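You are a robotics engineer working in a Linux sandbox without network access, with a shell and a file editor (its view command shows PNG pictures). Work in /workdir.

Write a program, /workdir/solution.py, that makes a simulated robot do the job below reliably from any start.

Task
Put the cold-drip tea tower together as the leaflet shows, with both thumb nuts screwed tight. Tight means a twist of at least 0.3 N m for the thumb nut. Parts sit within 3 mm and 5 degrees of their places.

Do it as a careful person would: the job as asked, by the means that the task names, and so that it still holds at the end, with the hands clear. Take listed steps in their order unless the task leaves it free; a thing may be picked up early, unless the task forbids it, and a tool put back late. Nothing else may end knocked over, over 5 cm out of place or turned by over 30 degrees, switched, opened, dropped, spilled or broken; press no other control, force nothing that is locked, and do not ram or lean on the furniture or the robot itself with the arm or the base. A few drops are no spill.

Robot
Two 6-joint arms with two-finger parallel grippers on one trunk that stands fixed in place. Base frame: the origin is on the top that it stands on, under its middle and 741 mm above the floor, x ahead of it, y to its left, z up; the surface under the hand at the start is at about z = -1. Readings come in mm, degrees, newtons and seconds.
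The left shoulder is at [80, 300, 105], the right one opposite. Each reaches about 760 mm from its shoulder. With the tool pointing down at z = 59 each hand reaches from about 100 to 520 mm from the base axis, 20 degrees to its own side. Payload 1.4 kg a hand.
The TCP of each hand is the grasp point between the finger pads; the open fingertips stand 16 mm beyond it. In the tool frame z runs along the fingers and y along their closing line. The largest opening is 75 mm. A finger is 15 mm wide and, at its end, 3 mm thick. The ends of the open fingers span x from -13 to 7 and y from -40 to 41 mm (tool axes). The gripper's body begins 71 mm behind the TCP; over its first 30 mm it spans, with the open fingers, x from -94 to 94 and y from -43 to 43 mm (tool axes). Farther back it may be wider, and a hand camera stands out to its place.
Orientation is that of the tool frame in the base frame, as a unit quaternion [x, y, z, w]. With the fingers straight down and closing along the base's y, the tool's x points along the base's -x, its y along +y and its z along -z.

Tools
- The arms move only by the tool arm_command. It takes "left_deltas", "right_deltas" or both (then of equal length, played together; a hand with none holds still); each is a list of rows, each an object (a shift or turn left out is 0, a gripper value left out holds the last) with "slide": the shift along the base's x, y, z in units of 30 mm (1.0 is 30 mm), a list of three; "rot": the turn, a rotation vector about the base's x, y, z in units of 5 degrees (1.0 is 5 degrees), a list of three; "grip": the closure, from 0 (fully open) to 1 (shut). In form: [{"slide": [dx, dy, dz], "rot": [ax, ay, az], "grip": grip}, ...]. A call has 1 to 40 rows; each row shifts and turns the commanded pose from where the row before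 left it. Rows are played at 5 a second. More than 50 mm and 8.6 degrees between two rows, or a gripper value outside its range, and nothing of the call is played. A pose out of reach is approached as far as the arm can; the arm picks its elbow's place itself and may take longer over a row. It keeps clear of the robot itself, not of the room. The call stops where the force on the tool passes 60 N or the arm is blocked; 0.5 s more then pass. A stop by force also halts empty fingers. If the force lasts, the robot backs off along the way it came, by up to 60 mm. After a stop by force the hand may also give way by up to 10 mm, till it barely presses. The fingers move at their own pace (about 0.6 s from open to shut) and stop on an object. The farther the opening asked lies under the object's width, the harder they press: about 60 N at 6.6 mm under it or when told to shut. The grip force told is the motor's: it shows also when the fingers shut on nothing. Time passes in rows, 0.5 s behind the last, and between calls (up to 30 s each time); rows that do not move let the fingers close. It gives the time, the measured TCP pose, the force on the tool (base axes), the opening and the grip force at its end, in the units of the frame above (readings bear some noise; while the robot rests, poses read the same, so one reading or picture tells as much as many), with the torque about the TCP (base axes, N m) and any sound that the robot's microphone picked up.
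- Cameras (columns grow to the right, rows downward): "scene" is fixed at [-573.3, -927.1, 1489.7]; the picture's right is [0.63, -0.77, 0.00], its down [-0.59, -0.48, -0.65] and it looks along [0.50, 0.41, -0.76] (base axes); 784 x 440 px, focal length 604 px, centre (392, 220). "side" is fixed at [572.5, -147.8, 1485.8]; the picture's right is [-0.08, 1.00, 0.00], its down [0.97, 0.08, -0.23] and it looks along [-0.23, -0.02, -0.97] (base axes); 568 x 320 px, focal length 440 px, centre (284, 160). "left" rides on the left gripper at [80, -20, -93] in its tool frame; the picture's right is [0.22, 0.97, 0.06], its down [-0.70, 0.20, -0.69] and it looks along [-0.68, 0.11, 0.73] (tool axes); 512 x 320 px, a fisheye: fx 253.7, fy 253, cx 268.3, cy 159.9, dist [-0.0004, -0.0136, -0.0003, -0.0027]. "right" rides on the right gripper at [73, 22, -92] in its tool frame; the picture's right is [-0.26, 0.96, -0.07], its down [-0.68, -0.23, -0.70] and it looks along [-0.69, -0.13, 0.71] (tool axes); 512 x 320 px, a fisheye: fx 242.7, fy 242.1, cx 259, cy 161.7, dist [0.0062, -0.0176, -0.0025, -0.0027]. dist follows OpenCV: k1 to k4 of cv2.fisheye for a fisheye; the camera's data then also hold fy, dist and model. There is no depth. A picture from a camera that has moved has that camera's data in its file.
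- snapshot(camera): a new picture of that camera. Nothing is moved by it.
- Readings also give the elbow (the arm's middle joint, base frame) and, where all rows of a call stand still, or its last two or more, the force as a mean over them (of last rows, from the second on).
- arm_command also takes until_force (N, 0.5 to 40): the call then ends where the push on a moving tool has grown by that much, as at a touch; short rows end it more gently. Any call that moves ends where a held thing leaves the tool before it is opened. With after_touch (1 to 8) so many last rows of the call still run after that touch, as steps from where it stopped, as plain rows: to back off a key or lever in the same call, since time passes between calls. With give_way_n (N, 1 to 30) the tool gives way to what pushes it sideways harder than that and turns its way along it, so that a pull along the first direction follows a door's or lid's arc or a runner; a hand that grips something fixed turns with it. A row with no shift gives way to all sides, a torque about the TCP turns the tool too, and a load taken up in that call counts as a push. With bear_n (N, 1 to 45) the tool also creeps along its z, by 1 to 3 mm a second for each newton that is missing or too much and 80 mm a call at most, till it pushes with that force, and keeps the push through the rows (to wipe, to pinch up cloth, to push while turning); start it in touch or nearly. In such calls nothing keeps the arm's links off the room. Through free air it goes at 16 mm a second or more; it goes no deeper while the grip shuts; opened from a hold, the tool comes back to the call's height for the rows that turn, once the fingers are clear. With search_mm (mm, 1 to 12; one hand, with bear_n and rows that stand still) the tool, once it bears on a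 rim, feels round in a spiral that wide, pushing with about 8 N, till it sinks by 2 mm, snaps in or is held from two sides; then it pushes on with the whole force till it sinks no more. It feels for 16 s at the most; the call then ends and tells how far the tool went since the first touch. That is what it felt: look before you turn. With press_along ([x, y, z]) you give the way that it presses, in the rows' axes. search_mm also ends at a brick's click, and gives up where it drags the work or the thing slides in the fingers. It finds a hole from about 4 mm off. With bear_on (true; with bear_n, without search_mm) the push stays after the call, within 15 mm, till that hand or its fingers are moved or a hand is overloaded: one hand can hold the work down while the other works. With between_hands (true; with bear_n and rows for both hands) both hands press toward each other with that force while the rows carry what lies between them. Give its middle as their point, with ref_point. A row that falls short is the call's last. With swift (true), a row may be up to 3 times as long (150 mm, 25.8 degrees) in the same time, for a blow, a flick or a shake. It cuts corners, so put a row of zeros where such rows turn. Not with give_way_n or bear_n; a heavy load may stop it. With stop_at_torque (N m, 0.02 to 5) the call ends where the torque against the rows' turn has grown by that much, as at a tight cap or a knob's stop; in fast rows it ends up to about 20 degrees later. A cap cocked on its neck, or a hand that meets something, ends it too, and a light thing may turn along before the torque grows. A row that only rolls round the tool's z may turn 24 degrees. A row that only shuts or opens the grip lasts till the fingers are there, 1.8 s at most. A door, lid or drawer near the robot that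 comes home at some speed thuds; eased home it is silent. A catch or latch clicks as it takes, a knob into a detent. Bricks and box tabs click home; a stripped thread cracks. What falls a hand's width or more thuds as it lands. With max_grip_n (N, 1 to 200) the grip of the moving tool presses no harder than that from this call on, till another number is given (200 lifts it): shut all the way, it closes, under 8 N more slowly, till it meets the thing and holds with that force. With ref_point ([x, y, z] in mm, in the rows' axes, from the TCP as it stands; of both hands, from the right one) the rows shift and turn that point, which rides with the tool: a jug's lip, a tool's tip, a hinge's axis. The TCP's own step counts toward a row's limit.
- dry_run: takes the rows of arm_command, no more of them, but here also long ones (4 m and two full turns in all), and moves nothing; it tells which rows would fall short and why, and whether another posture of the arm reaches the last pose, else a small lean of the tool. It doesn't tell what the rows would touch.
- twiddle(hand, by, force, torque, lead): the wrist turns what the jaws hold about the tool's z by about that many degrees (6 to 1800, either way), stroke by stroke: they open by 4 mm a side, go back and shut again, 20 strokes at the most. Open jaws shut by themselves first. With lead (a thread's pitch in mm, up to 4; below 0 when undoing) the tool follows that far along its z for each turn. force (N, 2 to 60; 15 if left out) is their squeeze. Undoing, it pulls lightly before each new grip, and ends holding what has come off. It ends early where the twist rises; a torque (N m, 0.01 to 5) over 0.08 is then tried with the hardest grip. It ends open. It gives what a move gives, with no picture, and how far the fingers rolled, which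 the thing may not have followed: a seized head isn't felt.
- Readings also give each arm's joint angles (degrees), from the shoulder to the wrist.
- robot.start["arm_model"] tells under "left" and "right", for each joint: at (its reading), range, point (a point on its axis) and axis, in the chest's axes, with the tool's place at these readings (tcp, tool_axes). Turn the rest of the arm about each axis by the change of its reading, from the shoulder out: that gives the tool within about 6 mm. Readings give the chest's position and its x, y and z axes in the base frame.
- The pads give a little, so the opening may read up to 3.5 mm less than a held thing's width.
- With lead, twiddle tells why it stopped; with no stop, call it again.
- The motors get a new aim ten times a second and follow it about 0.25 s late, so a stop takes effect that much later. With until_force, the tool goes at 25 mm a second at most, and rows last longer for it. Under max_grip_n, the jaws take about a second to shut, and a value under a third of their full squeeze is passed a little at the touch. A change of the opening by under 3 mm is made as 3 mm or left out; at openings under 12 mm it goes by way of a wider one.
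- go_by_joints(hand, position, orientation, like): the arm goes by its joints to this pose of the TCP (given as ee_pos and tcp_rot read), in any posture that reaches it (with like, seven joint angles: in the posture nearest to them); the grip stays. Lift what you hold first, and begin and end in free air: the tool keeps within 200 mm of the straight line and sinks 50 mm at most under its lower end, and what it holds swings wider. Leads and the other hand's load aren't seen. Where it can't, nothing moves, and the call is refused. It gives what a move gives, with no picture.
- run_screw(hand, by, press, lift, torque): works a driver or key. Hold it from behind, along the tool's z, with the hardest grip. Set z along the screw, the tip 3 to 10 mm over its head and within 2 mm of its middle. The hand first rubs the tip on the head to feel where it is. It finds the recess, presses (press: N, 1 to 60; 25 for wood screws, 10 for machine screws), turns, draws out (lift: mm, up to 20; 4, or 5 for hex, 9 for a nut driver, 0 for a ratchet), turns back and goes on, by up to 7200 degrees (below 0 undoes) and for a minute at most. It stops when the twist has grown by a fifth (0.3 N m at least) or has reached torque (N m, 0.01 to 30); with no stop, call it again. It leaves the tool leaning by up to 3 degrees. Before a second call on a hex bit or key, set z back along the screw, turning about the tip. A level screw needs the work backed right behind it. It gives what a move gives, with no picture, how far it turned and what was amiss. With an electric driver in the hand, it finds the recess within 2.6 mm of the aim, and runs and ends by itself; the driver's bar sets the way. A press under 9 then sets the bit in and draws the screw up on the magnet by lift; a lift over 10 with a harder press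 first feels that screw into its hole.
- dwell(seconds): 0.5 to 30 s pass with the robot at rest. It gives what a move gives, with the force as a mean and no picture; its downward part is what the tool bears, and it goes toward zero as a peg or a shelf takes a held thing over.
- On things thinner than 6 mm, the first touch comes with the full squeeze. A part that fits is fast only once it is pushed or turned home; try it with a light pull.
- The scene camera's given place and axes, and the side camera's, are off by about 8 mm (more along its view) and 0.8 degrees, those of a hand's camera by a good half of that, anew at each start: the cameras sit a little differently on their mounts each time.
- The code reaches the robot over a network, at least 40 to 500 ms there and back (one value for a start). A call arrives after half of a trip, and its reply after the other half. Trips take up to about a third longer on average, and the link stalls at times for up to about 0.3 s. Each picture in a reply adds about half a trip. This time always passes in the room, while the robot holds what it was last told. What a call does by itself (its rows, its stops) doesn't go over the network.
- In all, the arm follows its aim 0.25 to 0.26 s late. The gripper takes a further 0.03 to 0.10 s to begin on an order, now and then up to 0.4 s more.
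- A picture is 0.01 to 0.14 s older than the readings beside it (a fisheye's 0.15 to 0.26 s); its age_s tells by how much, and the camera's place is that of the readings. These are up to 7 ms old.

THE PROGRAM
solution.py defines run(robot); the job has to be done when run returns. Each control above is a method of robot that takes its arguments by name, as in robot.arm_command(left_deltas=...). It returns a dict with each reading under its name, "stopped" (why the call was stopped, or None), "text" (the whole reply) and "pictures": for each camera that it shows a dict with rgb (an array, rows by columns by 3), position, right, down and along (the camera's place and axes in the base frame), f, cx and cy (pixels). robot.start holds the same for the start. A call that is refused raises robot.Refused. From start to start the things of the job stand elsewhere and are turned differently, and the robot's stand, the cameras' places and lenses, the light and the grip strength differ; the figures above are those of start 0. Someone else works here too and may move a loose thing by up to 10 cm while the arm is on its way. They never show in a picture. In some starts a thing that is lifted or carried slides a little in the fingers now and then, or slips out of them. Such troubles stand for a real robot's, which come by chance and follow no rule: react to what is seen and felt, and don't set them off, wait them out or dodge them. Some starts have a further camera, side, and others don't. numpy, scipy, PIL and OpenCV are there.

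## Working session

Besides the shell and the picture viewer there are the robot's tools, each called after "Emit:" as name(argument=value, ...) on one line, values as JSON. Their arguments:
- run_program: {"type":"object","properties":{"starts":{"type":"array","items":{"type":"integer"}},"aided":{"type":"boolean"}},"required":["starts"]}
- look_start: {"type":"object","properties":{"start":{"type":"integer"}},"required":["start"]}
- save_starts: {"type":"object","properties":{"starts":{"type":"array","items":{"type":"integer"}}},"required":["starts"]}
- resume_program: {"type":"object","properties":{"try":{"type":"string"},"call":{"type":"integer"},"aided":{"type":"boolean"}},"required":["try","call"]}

Start 0 reads:
time: 0.0
left_ee_pos: [396.3, 297.0, 131.7]
left_tcp_rot: [-0.003, 1.0, -0.003, -0.003]
left_wrist_force: [-0.1, -0.4, 0.7]
left_moment: [-0.03, 0.0, 0.0]
left_finger_gap: 75.0
left_gripper_force: 0.1
left_joint angles: [0.3, 24.9, 0.0, 72.7, 82.7, 89.7, 0.6]
left_elbow: [190.9, 299.0, 345.1]
right_ee_pos: [399.1, -297.9, 130.8]
right_tcp_rot: [-0.005, 1.0, 0.004, 0.003]
right_wrist_force: [-1.1, -0.2, -0.7]
right_moment: [0.0, -0.02, -0.01]
right_finger_gap: 75.0
right_gripper_force: 0.0
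right_joint angles: [0.2, 24.8, 0.0, 72.9, 81.9, 89.6, -0.3]
right_elbow: [191.0, -299.0, 345.0]
chest position: [0.1, 0.0, 105.1]
chest axes: [[1.0, 0.0, 0.0], [0.0, 1.0, 0.0], [0.0, 0.0, 1.0]]
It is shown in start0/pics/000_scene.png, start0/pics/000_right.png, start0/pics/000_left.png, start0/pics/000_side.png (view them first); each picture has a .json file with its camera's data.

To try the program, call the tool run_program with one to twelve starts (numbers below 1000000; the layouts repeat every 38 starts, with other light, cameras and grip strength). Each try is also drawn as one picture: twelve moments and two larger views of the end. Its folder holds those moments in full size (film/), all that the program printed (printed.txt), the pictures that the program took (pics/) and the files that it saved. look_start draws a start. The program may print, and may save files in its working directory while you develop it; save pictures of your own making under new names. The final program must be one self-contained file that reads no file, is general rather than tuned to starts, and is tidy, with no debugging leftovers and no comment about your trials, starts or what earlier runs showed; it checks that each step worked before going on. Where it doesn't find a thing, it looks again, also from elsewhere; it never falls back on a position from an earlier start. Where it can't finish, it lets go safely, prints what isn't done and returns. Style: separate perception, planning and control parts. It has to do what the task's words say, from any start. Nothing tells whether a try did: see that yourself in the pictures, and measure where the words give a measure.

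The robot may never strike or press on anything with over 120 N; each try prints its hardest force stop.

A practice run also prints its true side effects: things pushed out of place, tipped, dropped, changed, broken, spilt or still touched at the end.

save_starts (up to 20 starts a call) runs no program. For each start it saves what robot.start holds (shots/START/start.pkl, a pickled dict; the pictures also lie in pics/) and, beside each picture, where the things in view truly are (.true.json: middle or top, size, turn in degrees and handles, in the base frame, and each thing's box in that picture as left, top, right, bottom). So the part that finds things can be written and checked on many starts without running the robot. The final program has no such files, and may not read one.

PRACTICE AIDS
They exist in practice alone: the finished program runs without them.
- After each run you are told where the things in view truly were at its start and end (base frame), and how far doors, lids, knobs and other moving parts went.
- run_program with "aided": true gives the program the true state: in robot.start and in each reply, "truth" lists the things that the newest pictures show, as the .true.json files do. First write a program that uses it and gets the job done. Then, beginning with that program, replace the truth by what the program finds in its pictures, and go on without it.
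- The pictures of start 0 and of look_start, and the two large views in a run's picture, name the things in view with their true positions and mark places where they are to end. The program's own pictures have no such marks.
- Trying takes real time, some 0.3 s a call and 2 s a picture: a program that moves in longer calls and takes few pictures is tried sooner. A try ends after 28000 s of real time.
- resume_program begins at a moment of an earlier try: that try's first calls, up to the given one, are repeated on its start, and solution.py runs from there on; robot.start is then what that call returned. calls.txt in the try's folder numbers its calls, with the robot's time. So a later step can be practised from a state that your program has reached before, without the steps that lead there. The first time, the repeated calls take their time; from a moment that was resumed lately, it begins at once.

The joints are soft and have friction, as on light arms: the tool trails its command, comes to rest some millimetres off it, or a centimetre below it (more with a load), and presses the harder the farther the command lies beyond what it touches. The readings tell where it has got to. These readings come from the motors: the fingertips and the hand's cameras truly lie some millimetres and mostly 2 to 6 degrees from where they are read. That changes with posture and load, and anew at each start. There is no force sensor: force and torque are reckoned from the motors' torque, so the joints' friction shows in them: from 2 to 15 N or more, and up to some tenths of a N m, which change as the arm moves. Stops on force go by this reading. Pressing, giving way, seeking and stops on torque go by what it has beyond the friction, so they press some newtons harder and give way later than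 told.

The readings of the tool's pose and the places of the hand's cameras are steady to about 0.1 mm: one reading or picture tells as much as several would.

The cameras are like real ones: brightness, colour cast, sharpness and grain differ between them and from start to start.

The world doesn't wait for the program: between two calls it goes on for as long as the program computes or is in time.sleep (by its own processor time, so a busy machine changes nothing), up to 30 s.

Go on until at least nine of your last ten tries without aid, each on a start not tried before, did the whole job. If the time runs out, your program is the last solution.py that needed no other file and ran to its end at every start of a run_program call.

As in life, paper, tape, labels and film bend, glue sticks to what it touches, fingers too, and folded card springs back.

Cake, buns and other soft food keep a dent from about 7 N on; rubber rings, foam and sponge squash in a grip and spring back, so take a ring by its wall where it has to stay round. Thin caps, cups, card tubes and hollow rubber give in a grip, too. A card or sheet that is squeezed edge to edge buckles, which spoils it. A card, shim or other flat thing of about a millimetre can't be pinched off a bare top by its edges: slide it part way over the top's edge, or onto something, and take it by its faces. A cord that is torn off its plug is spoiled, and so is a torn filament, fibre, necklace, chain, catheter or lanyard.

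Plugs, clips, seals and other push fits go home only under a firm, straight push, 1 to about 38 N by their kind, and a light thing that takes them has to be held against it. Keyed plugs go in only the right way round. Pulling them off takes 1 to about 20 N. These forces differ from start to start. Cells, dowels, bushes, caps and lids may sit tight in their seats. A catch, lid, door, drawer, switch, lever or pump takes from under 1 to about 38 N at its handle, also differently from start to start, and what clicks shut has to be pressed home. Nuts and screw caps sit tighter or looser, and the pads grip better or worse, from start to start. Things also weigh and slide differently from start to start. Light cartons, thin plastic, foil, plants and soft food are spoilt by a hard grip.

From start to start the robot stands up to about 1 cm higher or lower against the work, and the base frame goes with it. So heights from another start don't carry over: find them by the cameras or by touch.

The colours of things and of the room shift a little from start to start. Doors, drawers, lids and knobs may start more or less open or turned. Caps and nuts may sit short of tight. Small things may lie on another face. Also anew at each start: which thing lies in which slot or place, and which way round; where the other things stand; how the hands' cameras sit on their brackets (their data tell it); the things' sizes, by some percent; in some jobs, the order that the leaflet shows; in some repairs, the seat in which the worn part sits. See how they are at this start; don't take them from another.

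```bash
cd /workdir; ls -laR . | head -50; cat start0/pics/*.json; nproc; free -g; python3 -c "import cv2, scipy, numpy; print(cv2.__version__, scipy.__version__, numpy.__version__)"; pip list 2>/dev/null
```

```text
.:
total 16
drwxr-xr-x  4 agent agent 4096 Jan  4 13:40 .
drwxr-xr-x 22 root  root  4096 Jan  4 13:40 ..
drwxr-xr-x  2 agent agent 4096 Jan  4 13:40 pics
drwxr-xr-x  3 agent agent 4096 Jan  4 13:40 start0

./pics:
total 8
drwxr-xr-x 2 agent agent 4096 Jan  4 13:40 .
drwxr-xr-x 4 agent agent 4096 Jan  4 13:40 ..

./start0:
total 12
drwxr-xr-x 3 agent agent 4096 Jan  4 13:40 .
drwxr-xr-x 4 agent agent 4096 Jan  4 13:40 ..
drwxr-xr-x 2 agent agent 4096 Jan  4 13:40 pics

./start0/pics:
total 1256
drwxr-xr-x 2 agent agent   4096 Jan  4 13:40 .
drwxr-xr-x 3 agent agent   4096 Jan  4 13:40 ..
-rw-r--r-- 1 agent agent    275 Jan  1  1970 000_left.json
-rw-r--r-- 1 agent agent 187953 Jan  1  1970 000_left.png
-rw-r--r-- 1 agent agent    274 Jan  1  1970 000_right.json
-rw-r--r-- 1 agent agent 212584 Jan  1  1970 000_right.png
-rw-r--r-- 1 agent agent    197 Jan  1  1970 000_scene.json
-rw-r--r-- 1 agent agent 580655 Jan  1  1970 000_scene.png
-rw-r--r-- 1 agent agent    197 Jan  1  1970 000_side.json
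-rw-r--r-- 1 agent agent 276433 Jan  1  1970 000_side.png
{"position": [318.4, 278.2, 225.3], "right": [-0.2247, 0.9721, -0.0663], "down": [0.7033, 0.2089, 0.6795], "along": [0.6744, 0.1061, -0.7307], "f": 253.7, "cx": 268.3, "cy": 159.9, "fy": 253.0, "dist": [-0.0004, -0.0136, -0.0003, -0.0027], "model": "fisheye", "age_s": 0.211}{"position": [325.4, -278.0, 221.7], "right": [0.251, 0.9648, 0.0779], "down": [0.6753, -0.2322, 0.7001], "along": [0.6936, -0.1231, -0.7098], "f": 242.7, "cx": 259.0, "cy": 161.7, "fy": 242.1, "dist": [0.0062, -0.0176, -0.0025, -0.0027], "model": "fisheye", "age_s": 0.234}{"position": [-573.3, -927.1, 1489.7], "right": [0.6323, -0.7747, 0.0], "down": [-0.5886, -0.4804, -0.6502], "along": [0.5037, 0.4111, -0.7598], "f": 604.4, "cx": 392.0, "cy": 220.0, "age_s": 0.08}{"position": [572.5, -147.8, 1485.8], "right": [-0.0782, 0.9969, 0.0], "down": [0.9699, 0.0761, -0.2312], "along": [-0.2305, -0.0181, -0.9729], "f": 439.6, "cx": 284.0, "cy": 160.0, "age_s": 0.077}2
               total        used        free      shared  buff/cache   available
Mem:               3           0           3           0           0           3
Swap:              0           0           0
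4.12.0 1.16.1 2.3.5
```

View /workdir/start0/pics/000_scene.png

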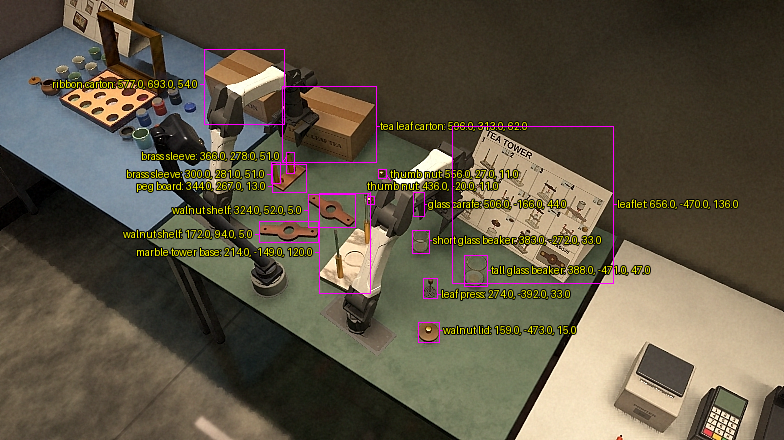

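View /workdir/start0/pics/000_right.png

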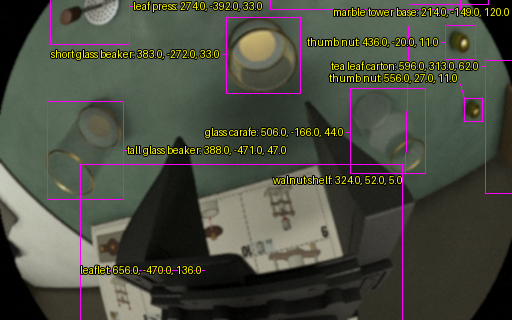

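View /workdir/start0/pics/000_left.png

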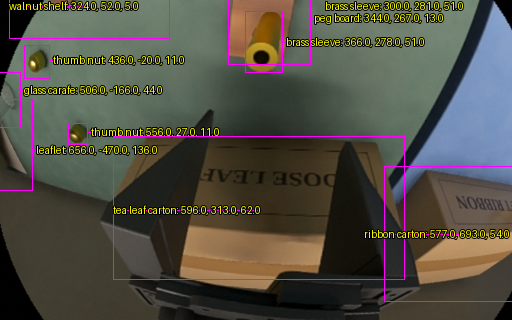

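View /workdir/start0/pics/000_side.png

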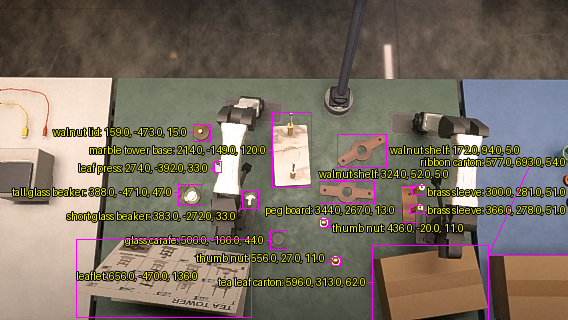

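Emit:
save_starts(starts=[0,1,2,3,4,5,6,7,8,9,10,11,12,13,14,15,16,17,18,19])

```text
shots/0: start.pkl, pics/000_scene.true.json, pics/000_right.true.json, pics/000_left.true.json, pics/000_side.true.json
shots/1: start.pkl, pics/000_scene.true.json, pics/000_right.true.json, pics/000_left.true.json, pics/000_side.true.json
shots/2: start.pkl, pics/000_scene.true.json, pics/000_right.true.json, pics/000_left.true.json, pics/000_side.true.json
shots/3: start.pkl, pics/000_scene.true.json, pics/000_right.true.json, pics/000_left.true.json, pics/000_side.true.json
shots/4: start.pkl, pics/000_scene.true.json, pics/000_right.true.json, pics/000_left.true.json, pics/000_side.true.json
shots/5: start.pkl, pics/000_scene.true.json, pics/000_right.true.json, pics/000_left.true.json, pics/000_side.true.json
shots/6: start.pkl, pics/000_scene.true.json, pics/000_right.true.json, pics/000_left.true.json, pics/000_side.true.json
shots/7: start.pkl, pics/000_scene.true.json, pics/000_right.true.json, pics/000_left.true.json, pics/000_side.true.json
shots/8: start.pkl, pics/000_scene.true.json, pics/000_right.true.json, pics/000_left.true.json, pics/000_side.true.json
shots/9: start.pkl, pics/000_scene.true.json, pics/000_right.true.json, pics/000_left.true.json, pics/000_side.true.json
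shots/10: start.pkl, pics/000_scene.true.json, pics/000_right.true.json, pics/000_left.true.json, pics/000_side.true.json
shots/11: start.pkl, pics/000_scene.true.json, pics/000_right.true.json, pics/000_left.true.json, pics/000_side.true.json
shots/12: start.pkl, pics/000_scene.true.json, pics/000_right.true.json, pics/000_left.true.json, pics/000_side.true.json
shots/13: start.pkl, pics/000_scene.true.json, pics/000_right.true.json, pics/000_left.true.json, pics/000_side.true.json
shots/14: start.pkl, pics/000_scene.true.json, pics/000_right.true.json, pics/000_left.true.json, pics/000_side.true.json
shots/15: start.pkl, pics/000_scene.true.json, pics/000_right.true.json, pics/000_left.true.json, pics/000_side.true.json
shots/16: start.pkl, pics/000_scene.true.json, pics/000_right.true.json, pics/000_left.true.json, pics/000_side.true.json
shots/17: start.pkl, pics/000_scene.true.json, pics/000_right.true.json, pics/000_left.true.json, pics/000_side.true.json
shots/18: start.pkl, pics/000_scene.true.json, pics/000_right.true.json, pics/000_left.true.json, pics/000_side.true.json
shots/19: start.pkl, pics/000_scene.true.json, pics/000_right.true.json, pics/000_left.true.json, pics/000_side.true.json
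```

Emit:
look_start(start=1)

```text
time: 0.0
left_ee_pos: [399.0, 297.6, 132.1]
left_tcp_rot: [-0.003, 1.0, -0.003, 0.003]
left_wrist_force: [-1.3, -0.3, 0.1]
left_moment: [0.01, -0.03, 0.0]
left_finger_gap: 75.1
left_gripper_force: 0.2
left_joint angles: [0.2, 24.9, 0.0, 72.4, 82.4, 89.7, 0.5]
left_elbow: [190.9, 299.1, 344.0]
right_ee_pos: [397.3, -297.6, 131.4]
right_tcp_rot: [0.003, 1.0, 0.002, 0.0]
right_wrist_force: [0.1, 0.2, 0.8]
right_moment: [0.02, -0.01, 0.01]
right_finger_gap: 75.1
right_gripper_force: 0.0
right_joint angles: [0.3, 24.8, 0.0, 72.8, 82.5, 89.8, 0.5]
right_elbow: [191.0, -299.1, 344.9]
chest position: [0.1, -0.1, 105.1]
chest axes: [[1.0, 0.0, 0.0], [0.0, 1.0, 0.0], [0.0, 0.0, 1.0]]
pictures: runs/002_start1/pics/000_scene.png, runs/002_start1/pics/000_right.png, runs/002_start1/pics/000_left.png, runs/002_start1/pics/000_side.png
```

```bash
cd /workdir; cat shots/0/pics/000_scene.true.json | python3 -c "
import json,sys
d=json.load(sys.stdin)
for x in (d if isinstance(d,list) else d.items()): print(x)"; python3 -c "
import pickle
d=pickle.load(open('shots/0/start.pkl','rb'))
for k,v in d.items():
    if k=='pictures':
        for c,p in v.items(): print(c,{a:(b if a!='rgb' else b.shape) for a,b in p.items()})
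    else: print(k,v)
"
```

```text
('time_s', 0.0)
('things', [{'name': 'marble tower base', 'centre': [214.0, -149.0, 120.0], 'size': [212.0, 121.0, 241.0], 'yaw': -172.0, 'tilt': 0, 'foot_top_z': [-1.0, 240.0], 'box': [319, 193, 370, 293]}, {'name': 'glass carafe', 'centre': [506.0, -166.0, 44.0], 'size': [58.0, 58.0, 89.0], 'yaw': -103.0, 'tilt': 0, 'foot_top_z': [-1.0, 89.0], 'box': [413, 192, 424, 216]}, {'name': 'walnut shelf', 'centre': [172.0, 94.0, 5.0], 'size': [186.0, 75.0, 12.0], 'yaw': -54.0, 'tilt': 0, 'foot_top_z': [-1.0, 11.0], 'box': [259, 221, 318, 242]}, {'name': 'walnut shelf', 'centre': [324.0, 52.0, 5.0], 'size': [186.0, 75.0, 12.0], 'yaw': 91.0, 'tilt': 0, 'foot_top_z': [-1.0, 11.0], 'box': [308, 194, 355, 227]}, {'name': 'short glass beaker', 'centre': [383.0, -272.0, 33.0], 'size': [51.0, 51.0, 67.0], 'yaw': 17.0, 'tilt': 0, 'foot_top_z': [-1.0, 66.0], 'box': [412, 230, 429, 253]}, {'name': 'tall glass beaker', 'centre': [388.0, -471.0, 47.0], 'size': [59.0, 59.0, 95.0], 'yaw': 129.0, 'tilt': 0, 'foot_top_z': [-1.0, 94.0], 'box': [464, 255, 487, 286]}, {'name': 'leaf press', 'centre': [274.0, -392.0, 33.0], 'size': [41.0, 41.0, 67.0], 'yaw': -44.0, 'tilt': 0, 'foot_top_z': [-1.0, 66.0], 'box': [423, 278, 437, 298]}, {'name': 'walnut lid', 'centre': [159.0, -473.0, 15.0], 'size': [60.0, 60.0, 31.0], 'yaw': -26.0, 'tilt': 0, 'foot_top_z': [-1.0, 31.0], 'box': [418, 322, 439, 342]}, {'name': 'brass sleeve', 'centre': [300.0, 281.0, 51.0], 'size': [18.0, 18.0, 83.0], 'yaw': -92.0, 'tilt': 0, 'foot_top_z': [9.0, 92.0], 'box': [271, 162, 280, 183]}, {'name': 'brass sleeve', 'centre': [366.0, 278.0, 51.0], 'size': [18.0, 18.0, 83.0], 'yaw': 131.0, 'tilt': 0, 'foot_top_z': [9.0, 92.0], 'box': [286, 152, 294, 173]}, {'name': 'thumb nut', 'centre': [556.0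, 27.0, 11.0], 'size': [28.0, 28.0, 23.0], 'yaw': 133.0, 'tilt': 0, 'foot_top_z': [-1.0, 23.0], 'box': [378, 169, 386, 178]}, {'name': 'thumb nut', 'centre': [436.0, -20.0, 11.0], 'size': [28.0, 28.0, 23.0], 'yaw': -104.0, 'tilt': 0, 'foot_top_z': [-1.0, 23.0], 'box': [367, 196, 374, 204]}, {'name': 'peg board', 'centre': [344.0, 267.0, 13.0], 'size': [51.0, 121.0, 28.0], 'yaw': -85.0, 'tilt': 0, 'foot_top_z': [-1.0, 28.0], 'box': [272, 164, 306, 192]}, {'name': 'tea leaf carton', 'centre': [596.0, 313.0, 62.0], 'size': [292.0, 188.0, 125.0], 'yaw': -76.0, 'tilt': 0, 'foot_top_z': [-1.0, 125.0], 'box': [282, 86, 376, 162]}, {'name': 'leaflet', 'centre': [656.0, -470.0, 136.0], 'size': [432.0, 198.0, 273.0], 'yaw': -92.0, 'tilt': 0, 'foot_top_z': [-1.0, 272.0], 'box': [452, 126, 613, 283]}, {'name': 'ribbon carton', 'centre': [577.0, 693.0, 54.0], 'size': [303.0, 197.0, 109.0], 'yaw': -85.0, 'tilt': 0, 'foot_top_z': [-1.0, 109.0], 'box': [204, 49, 284, 124]}])
stopped None
text time: 0.0
left_ee_pos: [396.3, 297.0, 131.7]
left_tcp_rot: [-0.003, 1.0, -0.003, -0.003]
left_wrist_force: [-0.1, -0.4, 0.7]
left_moment: [-0.03, 0.0, 0.0]
left_finger_gap: 75.0
left_gripper_force: 0.1
left_joint angles: [0.3, 24.9, 0.0, 72.7, 82.7, 89.7, 0.6]
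left_elbow: [190.9, 299.0, 345.1]
right_ee_pos: [399.1, -297.9, 130.8]
right_tcp_rot: [-0.005, 1.0, 0.004, 0.003]
right_wrist_force: [-1.1, -0.2, -0.7]
right_moment: [0.0, -0.02, -0.01]
right_finger_gap: 75.0
right_gripper_force: 0.0
right_joint angles: [0.2, 24.8, 0.0, 72.9, 81.9, 89.6, -0.3]
right_elbow: [191.0, -299.0, 345.0]
chest position: [0.1, 0.0, 105.1]
chest axes: [[1.0, 0.0, 0.0], [0.0, 1.0, 0.0], [0.0, 0.0, 1.0]]
time 0.0
left_ee_pos [396.3, 297.0, 131.7]
left_tcp_rot [-0.003, 1.0, -0.003, -0.003]
left_wrist_force [-0.1, -0.4, 0.7]
left_moment [-0.03, 0.0, 0.0]
left_finger_gap 75.0
left_gripper_force 0.1
left_joint angles [0.3, 24.9, 0.0, 72.7, 82.7, 89.7, 0.6]
left_elbow [190.9, 299.0, 345.1]
right_ee_pos [399.1, -297.9, 130.8]
right_tcp_rot [-0.005, 1.0, 0.004, 0.003]
right_wrist_force [-1.1, -0.2, -0.7]
right_moment [0.0, -0.02, -0.01]
right_finger_gap 75.0
right_gripper_force 0.0
right_joint angles [0.2, 24.8, 0.0, 72.9, 81.9, 89.6, -0.3]
right_elbow [191.0, -299.0, 345.0]
chest position [0.1, 0.0, 105.1]
chest axes [[1.0, 0.0, 0.0], [0.0, 1.0, 0.0], [0.0, 0.0, 1.0]]
scene {'position': array([-573.3, -927.1, 1489.7]), 'right': array([ 0.6323, -0.7747,  0.    ]), 'down': array([-0.5886, -0.4804, -0.6502]), 'along': array([ 0.5037,  0.4111, -0.7598]), 'f': 604.4, 'cx': 392.0, 'cy': 220.0, 'age_s': 0.08, 'rgb': (440, 784, 3)}
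right {'position': array([ 325.4, -278. ,  221.7]), 'right': array([0.251 , 0.9648, 0.0779]), 'down': array([ 0.6753, -0.2322,  0.7001]), 'along': array([ 0.6936, -0.1231, -0.7098]), 'f': 242.7, 'cx': 259.0, 'cy': 161.7, 'fy': 242.1, 'dist': array([ 0.0062, -0.0176, -0.0025, -0.0027]), 'model': 'fisheye', 'age_s': 0.234, 'rgb': (320, 512, 3)}
left {'position': array([318.4, 278.2, 225.3]), 'right': array([-0.2247,  0.9721, -0.0663]), 'down': array([0.7033, 0.2089, 0.6795]), 'along': array([ 0.6744,  0.1061, -0.7307]), 'f': 253.7, 'cx': 268.3, 'cy': 159.9, 'fy': 253.0, 'dist': array([-0.0004, -0.0136, -0.0003, -0.0027]), 'model': 'fisheye', 'age_s': 0.211, 'rgb': (320, 512, 3)}
side {'position': array([ 572.5, -147.8, 1485.8]), 'right': array([-0.0782,  0.9969,  0.    ]), 'down': array([ 0.9699,  0.0761, -0.2312]), 'along': array([-0.2305, -0.0181, -0.9729]), 'f': 439.6, 'cx': 284.0, 'cy': 160.0, 'age_s': 0.077, 'rgb': (320, 568, 3)}
arm_model {'left': {'at': [0.29, 24.86, 0.0, 72.7, 82.75, 89.7, 0.57], 'range': [[-148.0, 173.0], [-88.0, 118.0], [0.0, 0.0], [2.0, 175.0], [-88.0, 88.0], [2.0, 178.0], [-118.0, 118.0]], 'point': [[60.0, 300.0, -40.9], [80.0, 299.9, 0.0], [80.0, 299.9, 0.0], [191.0, 299.3, 239.6], [441.8, 298.1, 266.8], [480.9, 297.9, 192.6], [441.2, 297.9, 157.5]], 'axis': [[0.0, 0.0, -1.0], [0.005, 1.0, 0.0], [0.0, 0.0, 0.0], [0.005, 1.0, 0.0], [0.005, 1.0, 0.0], [1.0, -0.005, -0.0055], [0.0055, 0.0052, 1.0]], 'slides': [False, False, False, False, False, False, False], 'tcp': [396.4, 297.0, 26.7], 'tool_axes': [[-1.0, -0.0049, 0.0055], [-0.005, 1.0, -0.0052], [-0.0055, -0.0052, -1.0]]}, 'right': {'at': [0.21, 24.77, 0.0, 72.92, 81.92, 89.64, -0.27], 'range': [[-148.0, 173.0], [-88.0, 118.0], [0.0, 0.0], [2.0, 175.0], [-88.0, 88.0], [2.0, 178.0], [-118.0, 118.0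]], 'point': [[60.0, -300.0, -40.9], [80.0, -299.9, 0.0], [80.0, -299.9, 0.0], [190.6, -299.5, 239.8], [441.4, -298.6, 266.4], [481.4, -298.4, 192.7], [442.2, -298.4, 157.1]], 'axis': [[0.0, 0.0, 1.0], [-0.0037, 1.0, 0.0], [0.0, 0.0, 0.0], [-0.0037, 1.0, 0.0], [-0.0037, 1.0, 0.0], [-1.0, -0.0037, -0.0068], [0.0068, 0.0062, -1.0]], 'slides': [False, False, False, False, False, False, False], 'tcp': [399.1, -297.9, 25.8], 'tool_axes': [[-0.9999, -0.0084, -0.0068], [-0.0085, 0.9999, 0.0062], [0.0068, 0.0062, -1.0]]}}
```

View /workdir/runs/002_start1/pics/000_scene.png

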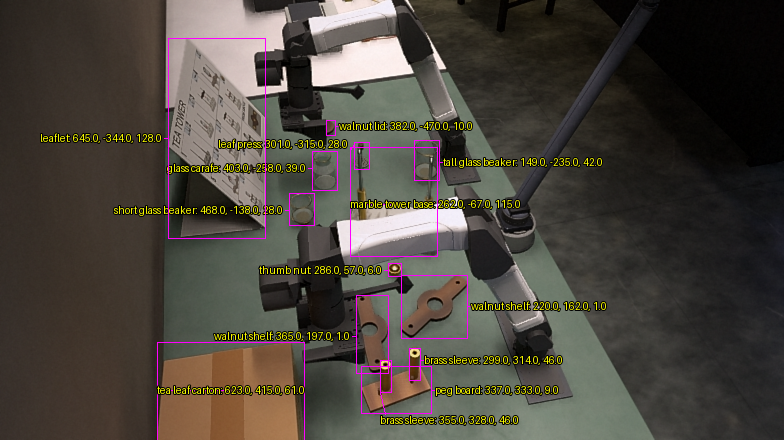

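Emit:
save_starts(starts=[20,21,22,23,24,25,26,27,28,29,30,31,32,33,34,35,36,37])

```text
shots/20: start.pkl, pics/000_scene.true.json, pics/000_right.true.json, pics/000_left.true.json, pics/000_side.true.json
shots/21: start.pkl, pics/000_scene.true.json, pics/000_right.true.json, pics/000_left.true.json, pics/000_side.true.json
shots/22: start.pkl, pics/000_scene.true.json, pics/000_right.true.json, pics/000_left.true.json, pics/000_side.true.json
shots/23: start.pkl, pics/000_scene.true.json, pics/000_right.true.json, pics/000_left.true.json, pics/000_side.true.json
shots/24: start.pkl, pics/000_scene.true.json, pics/000_right.true.json, pics/000_left.true.json, pics/000_side.true.json
shots/25: start.pkl, pics/000_scene.true.json, pics/000_right.true.json, pics/000_left.true.json, pics/000_side.true.json
shots/26: start.pkl, pics/000_scene.true.json, pics/000_right.true.json, pics/000_left.true.json, pics/000_side.true.json
shots/27: start.pkl, pics/000_scene.true.json, pics/000_right.true.json, pics/000_left.true.json, pics/000_side.true.json
shots/28: start.pkl, pics/000_scene.true.json, pics/000_right.true.json, pics/000_left.true.json, pics/000_side.true.json
shots/29: start.pkl, pics/000_scene.true.json, pics/000_right.true.json, pics/000_left.true.json, pics/000_side.true.json
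shots/30: start.pkl, pics/000_scene.true.json, pics/000_right.true.json, pics/000_left.true.json, pics/000_side.true.json
shots/31: start.pkl, pics/000_scene.true.json, pics/000_right.true.json, pics/000_left.true.json, pics/000_side.true.json
shots/32: start.pkl, pics/000_scene.true.json, pics/000_right.true.json, pics/000_left.true.json, pics/000_side.true.json
shots/33: start.pkl, pics/000_scene.true.json, pics/000_right.true.json, pics/000_left.true.json, pics/000_side.true.json
shots/34: start.pkl, pics/000_scene.true.json, pics/000_right.true.json, pics/000_left.true.json, pics/000_side.true.json
shots/35: start.pkl, pics/000_scene.true.json, pics/000_right.true.json, pics/000_left.true.json, pics/000_side.true.json
shots/36: start.pkl, pics/000_scene.true.json, pics/000_right.true.json, pics/000_left.true.json, pics/000_side.true.json
shots/37: start.pkl, pics/000_scene.true.json, pics/000_right.true.json, pics/000_left.true.json, pics/000_side.true.json
```

```bash
cd /workdir; mkdir -p dev tmp; cat > dev/common.py <<'EOF'
import pickle, json, glob, os, numpy as np
def load(s):
    return pickle.load(open(f'/workdir/shots/{s}/start.pkl','rb'))
def truth(s):
    out=[]
    for f in sorted(glob.glob(f'/workdir/shots/{s}/pics/*.true.json')):
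        for t in json.load(open(f))['things']:
            if not any(o['name']==t['name'] and o.get('centre')==t.get('centre') for o in out): out.append(t)
    return out
EOF
cd dev; python3 -c "
from common import *
for s in range(38):
    d=load(s)
    print(s,[(c,p['rgb'].shape[:2],np.round(p['position']).tolist(),np.round(p['along'],2).tolist(),p['f']) for c,p in d['pictures'].items() if c in('scene','side')])
for n in ['marble tower base','glass carafe','walnut shelf','short glass beaker','tall glass beaker','leaf press','walnut lid','brass sleeve','thumb nut','peg board','leaflet']:
    print(n)
    L=[t for s in range(38) for t in truth(s) if t['name']==n]
    c=np.array([t['centre'] for t in L]); z=np.array([t['size'] for t in L]); f=np.array([t['foot_top_z'] for t in L])
    print(len(L),c.min(0),c.max(0),z.min(0),z.max(0),f.min(0),f.max(0),set(t['tilt'] for t in L))
print(set(t['name'] for s in range(38) for t in truth(s)))
"
python3 -c "
from common import *
import cv2
for k in range(0,38,9):
    ims=[cv2.resize(load(s)['pictures']['scene']['rgb'],(660,370),interpolation=cv2.INTER_AREA) if s<38 else np.zeros((370,660,3),np.uint8) for s in range(k,k+9)]
    for i,im in enumerate(ims): cv2.putText(im,str(k+i),(5,25),0,0.8,(255,255,0),2)
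    m=np.vstack([np.hstack(ims[i:i+3]) for i in range(0,9,3)])
    cv2.imwrite(f'../tmp/scene_{k}.png',m[...,::-1])
"
```

```text
0 [('scene', (440, 784), [-573.0, -927.0, 1490.0], [0.5, 0.41, -0.76], 604.4), ('side', (320, 568), [572.0, -148.0, 1486.0], [-0.23, -0.02, -0.97], 439.6)]
1 [('scene', (440, 784), [450.0, 871.0, 1038.0], [-0.14, -0.68, -0.72], 604.4), ('side', (320, 568), [104.0, -182.0, 1103.0], [0.15, 0.09, -0.98], 420.6)]
2 [('scene', (440, 784), [-620.0, -966.0, 1418.0], [0.53, 0.45, -0.72], 604.4), ('side', (320, 568), [5.0, 16.0, 1112.0], [0.29, -0.09, -0.95], 355.7)]
3 [('scene', (440, 784), [-72.0, -707.0, 1172.0], [0.32, 0.59, -0.74], 604.4), ('side', (320, 568), [357.0, -140.0, 1155.0], [-0.11, 0.28, -0.96], 308.7)]
4 [('scene', (440, 784), [120.0, -1037.0, 678.0], [0.26, 0.8, -0.54], 550.7), ('side', (320, 568), [-165.0, -334.0, 1449.0], [0.32, 0.1, -0.94], 439.6)]
5 [('scene', (440, 784), [-348.0, -697.0, 737.0], [0.67, 0.42, -0.61], 542.6), ('side', (320, 568), [-102.0, -70.0, 1087.0], [0.36, -0.07, -0.93], 439.6)]
6 [('scene', (440, 784), [625.0, 500.0, 923.0], [-0.36, -0.49, -0.79], 493.1), ('side', (320, 568), [49.0, -224.0, 1142.0], [0.19, 0.1, -0.98], 354.6)]
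7 [('scene', (440, 784), [-654.0, 756.0, 1227.0], [0.58, -0.5, -0.65], 604.4), ('side', (320, 568), [144.0, -9.0, 1094.0], [0.16, -0.08, -0.98], 289.1)]
8 [('scene', (440, 784), [-250.0, 741.0, 1044.0], [0.44, -0.61, -0.66], 604.4), ('side', (320, 568), [-11.0, -271.0, 1145.0], [0.24, 0.06, -0.97], 386.0)]
9 [('scene', (440, 784), [-251.0, 744.0, 769.0], [0.54, -0.51, -0.67], 598.3), ('side', (320, 568), [-61.0, -181.0, 1465.0], [0.27, 0.21, -0.94], 439.6)]
10 [('scene', (440, 784), [7.0, -1032.0, 695.0], [0.39, 0.73, -0.56], 555.5), ('side', (320, 568), [-143.0, 94.0, 1431.0], [0.33, -0.2, -0.92], 407.4)]
11 [('scene', (440, 784), [-715.0, -498.0, 860.0], [0.73, 0.47, -0.49], 604.4), ('side', (320, 568), [494.0, 327.0, 1176.0], [-0.24, -0.11, -0.97], 373.6)]
12 [('scene', (440, 784), [428.0, 726.0, 981.0], [-0.15, -0.48, -0.86], 482.9), ('side', (320, 568), [6.0, 1029.0, 338.0], [0.37, -0.9, -0.24], 439.6)]
13 [('scene', (440, 784), [553.0, -629.0, 1031.0], [-0.22, 0.42, -0.88], 347.8), ('side', (320, 568), [30.0, -864.0, 1316.0], [0.24, 0.52, -0.82], 439.6)]
14 [('scene', (440, 784), [-376.0, 794.0, 1313.0], [0.38, -0.41, -0.83], 553.2), ('side', (320, 568), [-129.0, -89.0, 1150.0], [0.31, 0.24, -0.92], 352.0)]
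15 [('scene', (440, 784), [-361.0, -874.0, 1546.0], [0.36, 0.46, -0.81], 604.4), ('side', (320, 568), [280.0, 323.0, 1438.0], [-0.04, -0.25, -0.97], 375.8)]
16 [('scene', (440, 784), [-499.0, 783.0, 852.0], [0.61, -0.6, -0.52], 604.4), ('side', (320, 568), [433.0, -188.0, 1157.0], [-0.07, -0.02, -1.0], 294.8)]
17 [('scene', (440, 784), [-28.0, -929.0, 801.0], [0.38, 0.67, -0.64], 589.3), ('side', (320, 568), [14.0, -215.0, 1155.0], [0.21, 0.02, -0.98], 370.2)]
18 [('scene', (440, 784), [-293.0, 1312.0, 1296.0], [0.33, -0.67, -0.67], 604.4), ('side', (320, 568), [50.0, 391.0, 1468.0], [0.2, -0.2, -0.96], 439.6)]
19 [('scene', (440, 784), [-55.0, -558.0, 926.0], [0.38, 0.43, -0.82], 473.1), ('side', (320, 568), [362.0, 398.0, 1435.0], [-0.01, -0.31, -0.95], 357.1)]
20 [('scene', (440, 784), [-93.0, 712.0, 888.0], [0.32, -0.5, -0.8], 399.3), ('side', (320, 568), [-165.0, 12.0, 1412.0], [0.3, 0.11, -0.95], 439.6)]
21 [('scene', (440, 784), [-312.0, 879.0, 1538.0], [0.35, -0.44, -0.83], 604.4), ('side', (320, 568), [-129.0, 88.0, 1414.0], [0.32, 0.0, -0.95], 439.6)]
22 [('scene', (440, 784), [-315.0, -665.0, 717.0], [0.6, 0.53, -0.6], 597.4), ('side', (320, 568), [-54.0, -404.0, 1430.0], [0.23, 0.23, -0.94], 439.6)]
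23 [('scene', (440, 784), [-433.0, -723.0, 1121.0], [0.59, 0.43, -0.68], 604.4), ('side', (320, 568), [-229.0, 120.0, 1412.0], [0.35, -0.13, -0.93], 436.1)]
24 [('scene', (440, 784), [598.0, -1061.0, 1152.0], [-0.21, 0.61, -0.77], 505.5), ('side', (320, 568), [-2.0, -473.0, 1126.0], [0.27, 0.26, -0.93], 362.6)]
25 [('scene', (440, 784), [-346.0, -773.0, 654.0], [0.65, 0.57, -0.49], 604.4), ('side', (320, 568), [514.0, -200.0, 1145.0], [-0.25, 0.04, -0.97], 425.0)]
26 [('scene', (440, 784), [524.0, 694.0, 872.0], [-0.27, -0.54, -0.8], 480.3), ('side', (320, 568), [-83.0, 1.0, 1500.0], [0.24, 0.01, -0.97], 439.6)]
27 [('scene', (440, 784), [-355.0, -586.0, 782.0], [0.7, 0.34, -0.63], 604.4), ('side', (320, 568), [108.0, -375.0, 1481.0], [0.17, 0.13, -0.98], 439.6)]
28 [('scene', (440, 784), [-558.0, -1583.0, 1593.0], [0.41, 0.62, -0.67], 604.4), ('side', (320, 568), [105.0, -281.0, 1114.0], [0.21, 0.04, -0.98], 398.5)]
29 [('scene', (440, 784), [-198.0, -922.0, 690.0], [0.56, 0.63, -0.54], 604.4), ('side', (320, 568), [-64.0, -605.0, 1424.0], [0.27, 0.25, -0.93], 404.5)]
30 [('scene', (440, 784), [-86.0, 808.0, 1264.0], [0.26, -0.46, -0.85], 539.4), ('side', (320, 568), [382.0, 173.0, 1174.0], [-0.13, -0.0, -0.99], 378.6)]
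31 [('scene', (440, 784), [-260.0, 431.0, 840.0], [0.53, -0.38, -0.76], 494.5), ('side', (320, 568), [92.0, -426.0, 1124.0], [0.21, 0.28, -0.94], 421.8)]
32 [('scene', (440, 784), [522.0, -679.0, 861.0], [-0.18, 0.59, -0.79], 397.2), ('side', (320, 568), [-283.0, -705.0, 542.0], [0.63, 0.63, -0.44], 439.6)]
33 [('scene', (440, 784), [-230.0, -675.0, 665.0], [0.61, 0.56, -0.56], 604.4), ('side', (320, 568), [556.0, 215.0, 1110.0], [-0.23, -0.23, -0.94], 286.8)]
34 [('scene', (440, 784), [-144.0, -871.0, 660.0], [0.43, 0.7, -0.57], 556.8), ('side', (320, 568), [200.0, -144.0, 1190.0], [-0.03, 0.03, -1.0], 434.0)]
35 [('scene', (440, 784), [-265.0, 577.0, 764.0], [0.66, -0.38, -0.65], 604.4), ('side', (320, 568), [303.0, 320.0, 1123.0], [0.03, -0.15, -0.99], 280.8)]
36 [('scene', (440, 784), [-49.0, 1478.0, 1021.0], [0.2, -0.82, -0.53], 604.4), ('side', (320, 568), [-564.0, -855.0, 730.0], [0.68, 0.58, -0.46], 439.6)]
37 [('scene', (440, 784), [110.0, 298.0, 990.0], [0.29, -0.43, -0.85], 400.8), ('side', (320, 568), [-98.0, -136.0, 1432.0], [0.34, -0.03, -0.94], 439.6)]
marble tower base
38 [ 192. -186.  101.] [532. 216. 125.] [194. 111. 220.] [225. 128. 254.] [-10. 212.] [  0. 252.] {0}
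glass carafe
38 [  42. -620.   32.] [549. 280.  46.] [53. 53. 82.] [61. 61. 94.] [-10.  73.] [ 0. 93.] {0}
walnut shelf
76 [  35. -144.   -4.] [636. 598.   6.] [170.  69.  11.] [197.  79.  13.] [-10.   2.] [ 0. 13.] {0}
short glass beaker
38 [  89. -490.   21.] [518. 306.  35.] [46. 46. 61.] [53. 53. 71.] [-10.  52.] [ 0. 69.] {0}
tall glass beaker
38 [ 135. -546.   34.] [527. 160.  49.] [54. 54. 87.] [ 62.  62. 101.] [-10.  78.] [ 0. 99.] {0}
leaf press
38 [  37. -587.   21.] [514. 244.  35.] [38. 38. 61.] [43. 43. 71.] [-10.  52.] [ 0. 69.] {0}
walnut lid
38 [ 115. -524.    5.] [486.  43.  16.] [55. 55. 29.] [63. 63. 33.] [-10.  19.] [ 0. 33.] {0}
brass sleeve
76 [111. 120.  38.] [518. 658.  54.] [17. 17. 76.] [19. 19. 88.] [ 0. 76.] [11. 97.] {0}
thumb nut
76 [ 165. -174.    1.] [628. 634.  12.] [26. 26. 21.] [30. 30. 25.] [-10.  12.] [ 0. 24.] {0}
peg board
37 [211. 155.   3.] [484. 608.  15.] [ 46. 111.  26.] [ 53. 128.  30.] [-10.  16.] [ 0. 29.] {0}
leaflet
38 [ 535. -543.  115.] [ 718. -104.  141.] [389. 178. 246.] [455. 209. 287.] [-10. 238.] [  0. 285.] {0}
{'thumb nut', 'brass sleeve', 'tea leaf carton', 'short glass beaker', 'marble tower base', 'tall glass beaker', 'glass carafe', 'kitchen printer', 'walnut lid', 'leaflet', 'peg board', 'ribbon carton', 'walnut shelf', 'leaf press'}
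```

View /workdir/tmp/scene_0.png

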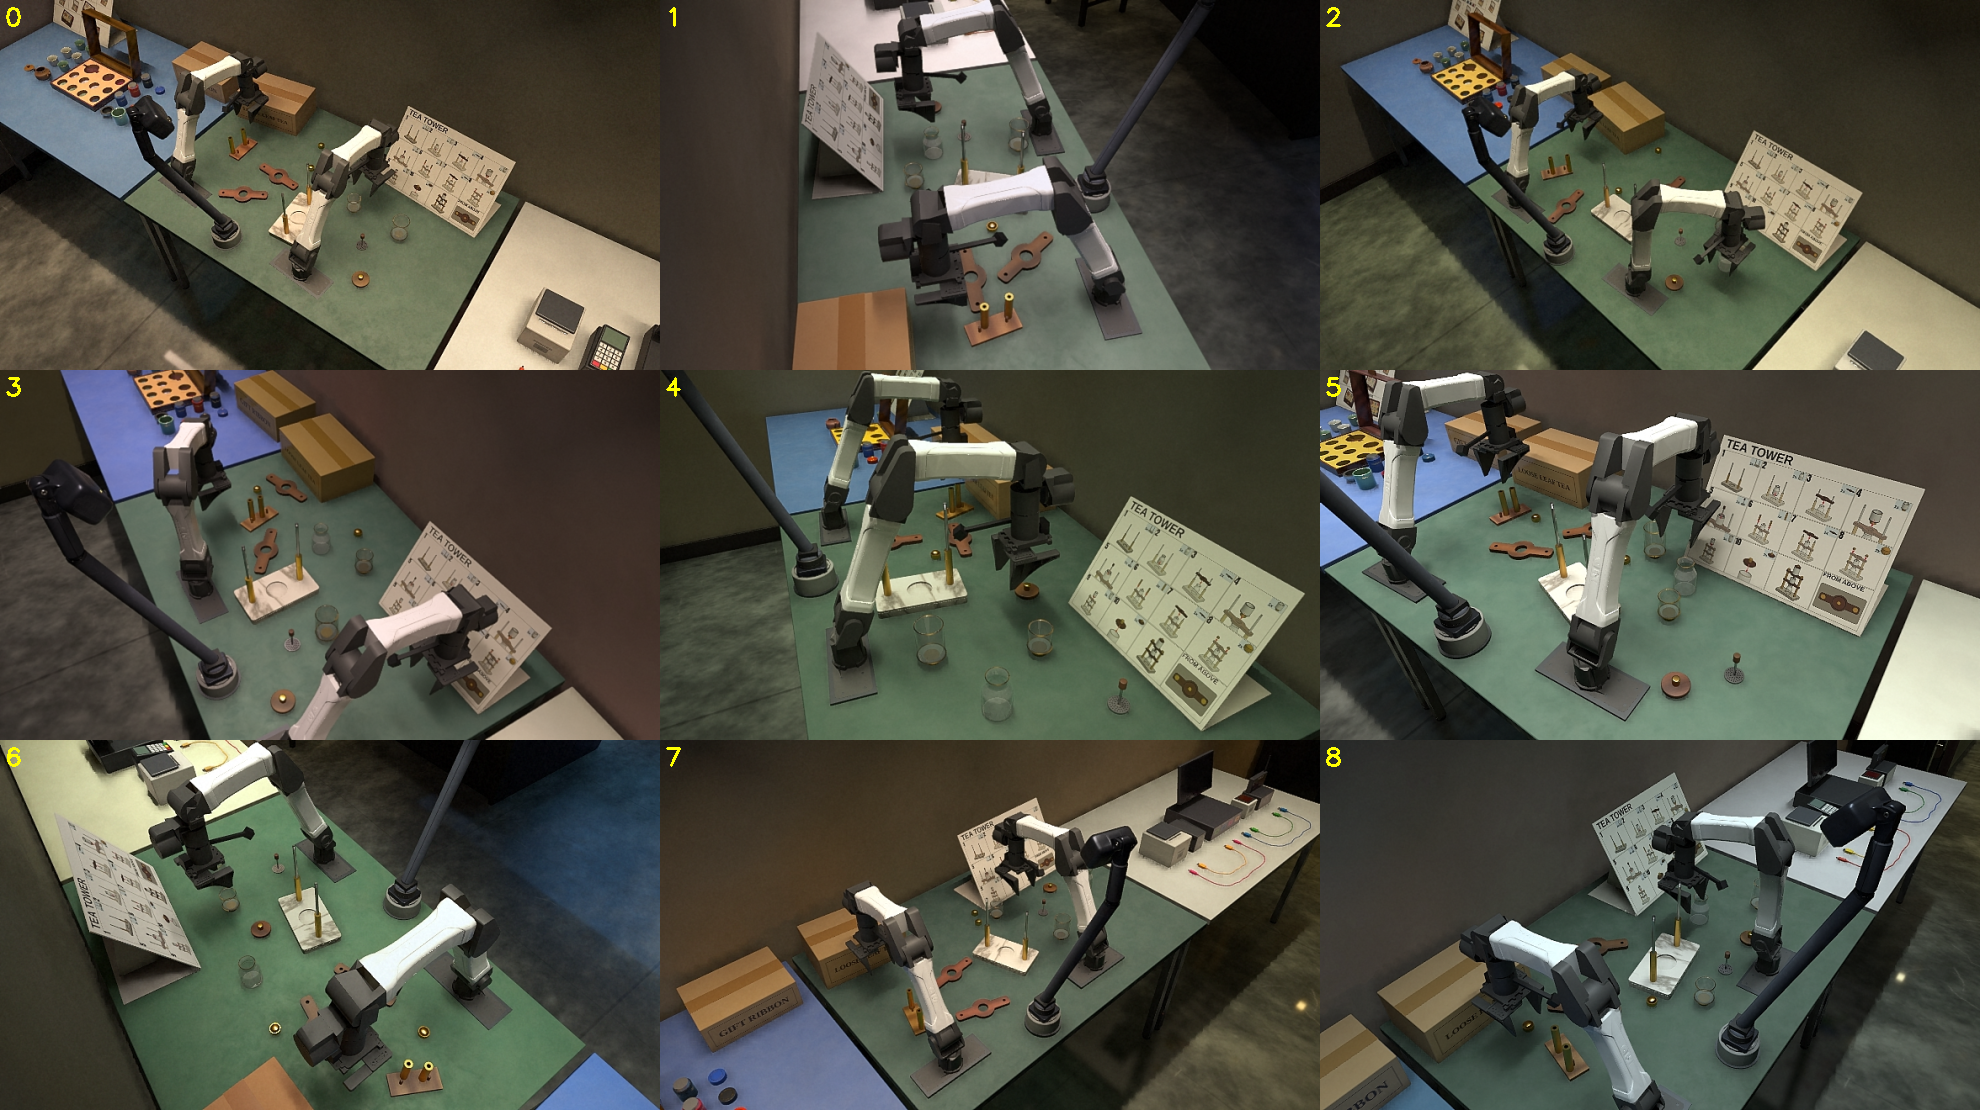

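```bash
cd /workdir/dev; python3 -c "
from common import *
import cv2
im=load(5)['pictures']['scene']['rgb'][60:330,420:730]
cv2.imwrite('../tmp/a.png',cv2.resize(im,None,fx=4,fy=4,interpolation=cv2.INTER_CUBIC)[...,::-1])
tiles=[]
col={'marble tower base':(0,0,0),'glass carafe':(255,0,0),'walnut shelf':(0,60,140),'short glass beaker':(200,200,0),'tall glass beaker':(0,160,0),'leaf press':(128,128,128),'walnut lid':(0,0,255),'brass sleeve':(0,180,220),'thumb nut':(255,0,255)}
for s in range(40):
    im=np.full((210,350,3),255,np.uint8)
    P=lambda x,y:(int(175-y/4.2),int(195-x/4.2))
    if s<38:
      for t in truth(s):
        c=t['centre'];a=np.radians(t['yaw']);u=np.array([np.cos(a),np.sin(a)]);v=np.array([-u[1],u[0]])
        k=col.get(t['name'],(180,180,180))
        if t['size'][0]==t['size'][1]: cv2.circle(im,P(*c[:2]),int(t['size'][0]/8.4)+1,k,-1)
        else:
            pts=[P(*(np.array(c[:2])+u*i*t['size'][0]/2+v*j*t['size'][1]/2)) for i,j in((1,1),(1,-1),(-1,-1),(-1,1))]
            cv2.polylines(im,[np.array(pts)],True,k,1)
      for y in(300,-300):
        cv2.circle(im,P(60,y),8,(0,0,0),1); cv2.circle(im,P(60,y),int(500/4.2),(220,220,220),1)
      cv2.putText(im,str(s),(3,15),0,0.5,(0,0,0),1)
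    cv2.rectangle(im,(0,0),(349,209),(0,0,0),1)
    tiles.append(im)
cv2.imwrite('../tmp/b.png',np.vstack([np.hstack(tiles[i:i+5]) for i in range(0,40,5)]))
"
```

```text
(no output)
```

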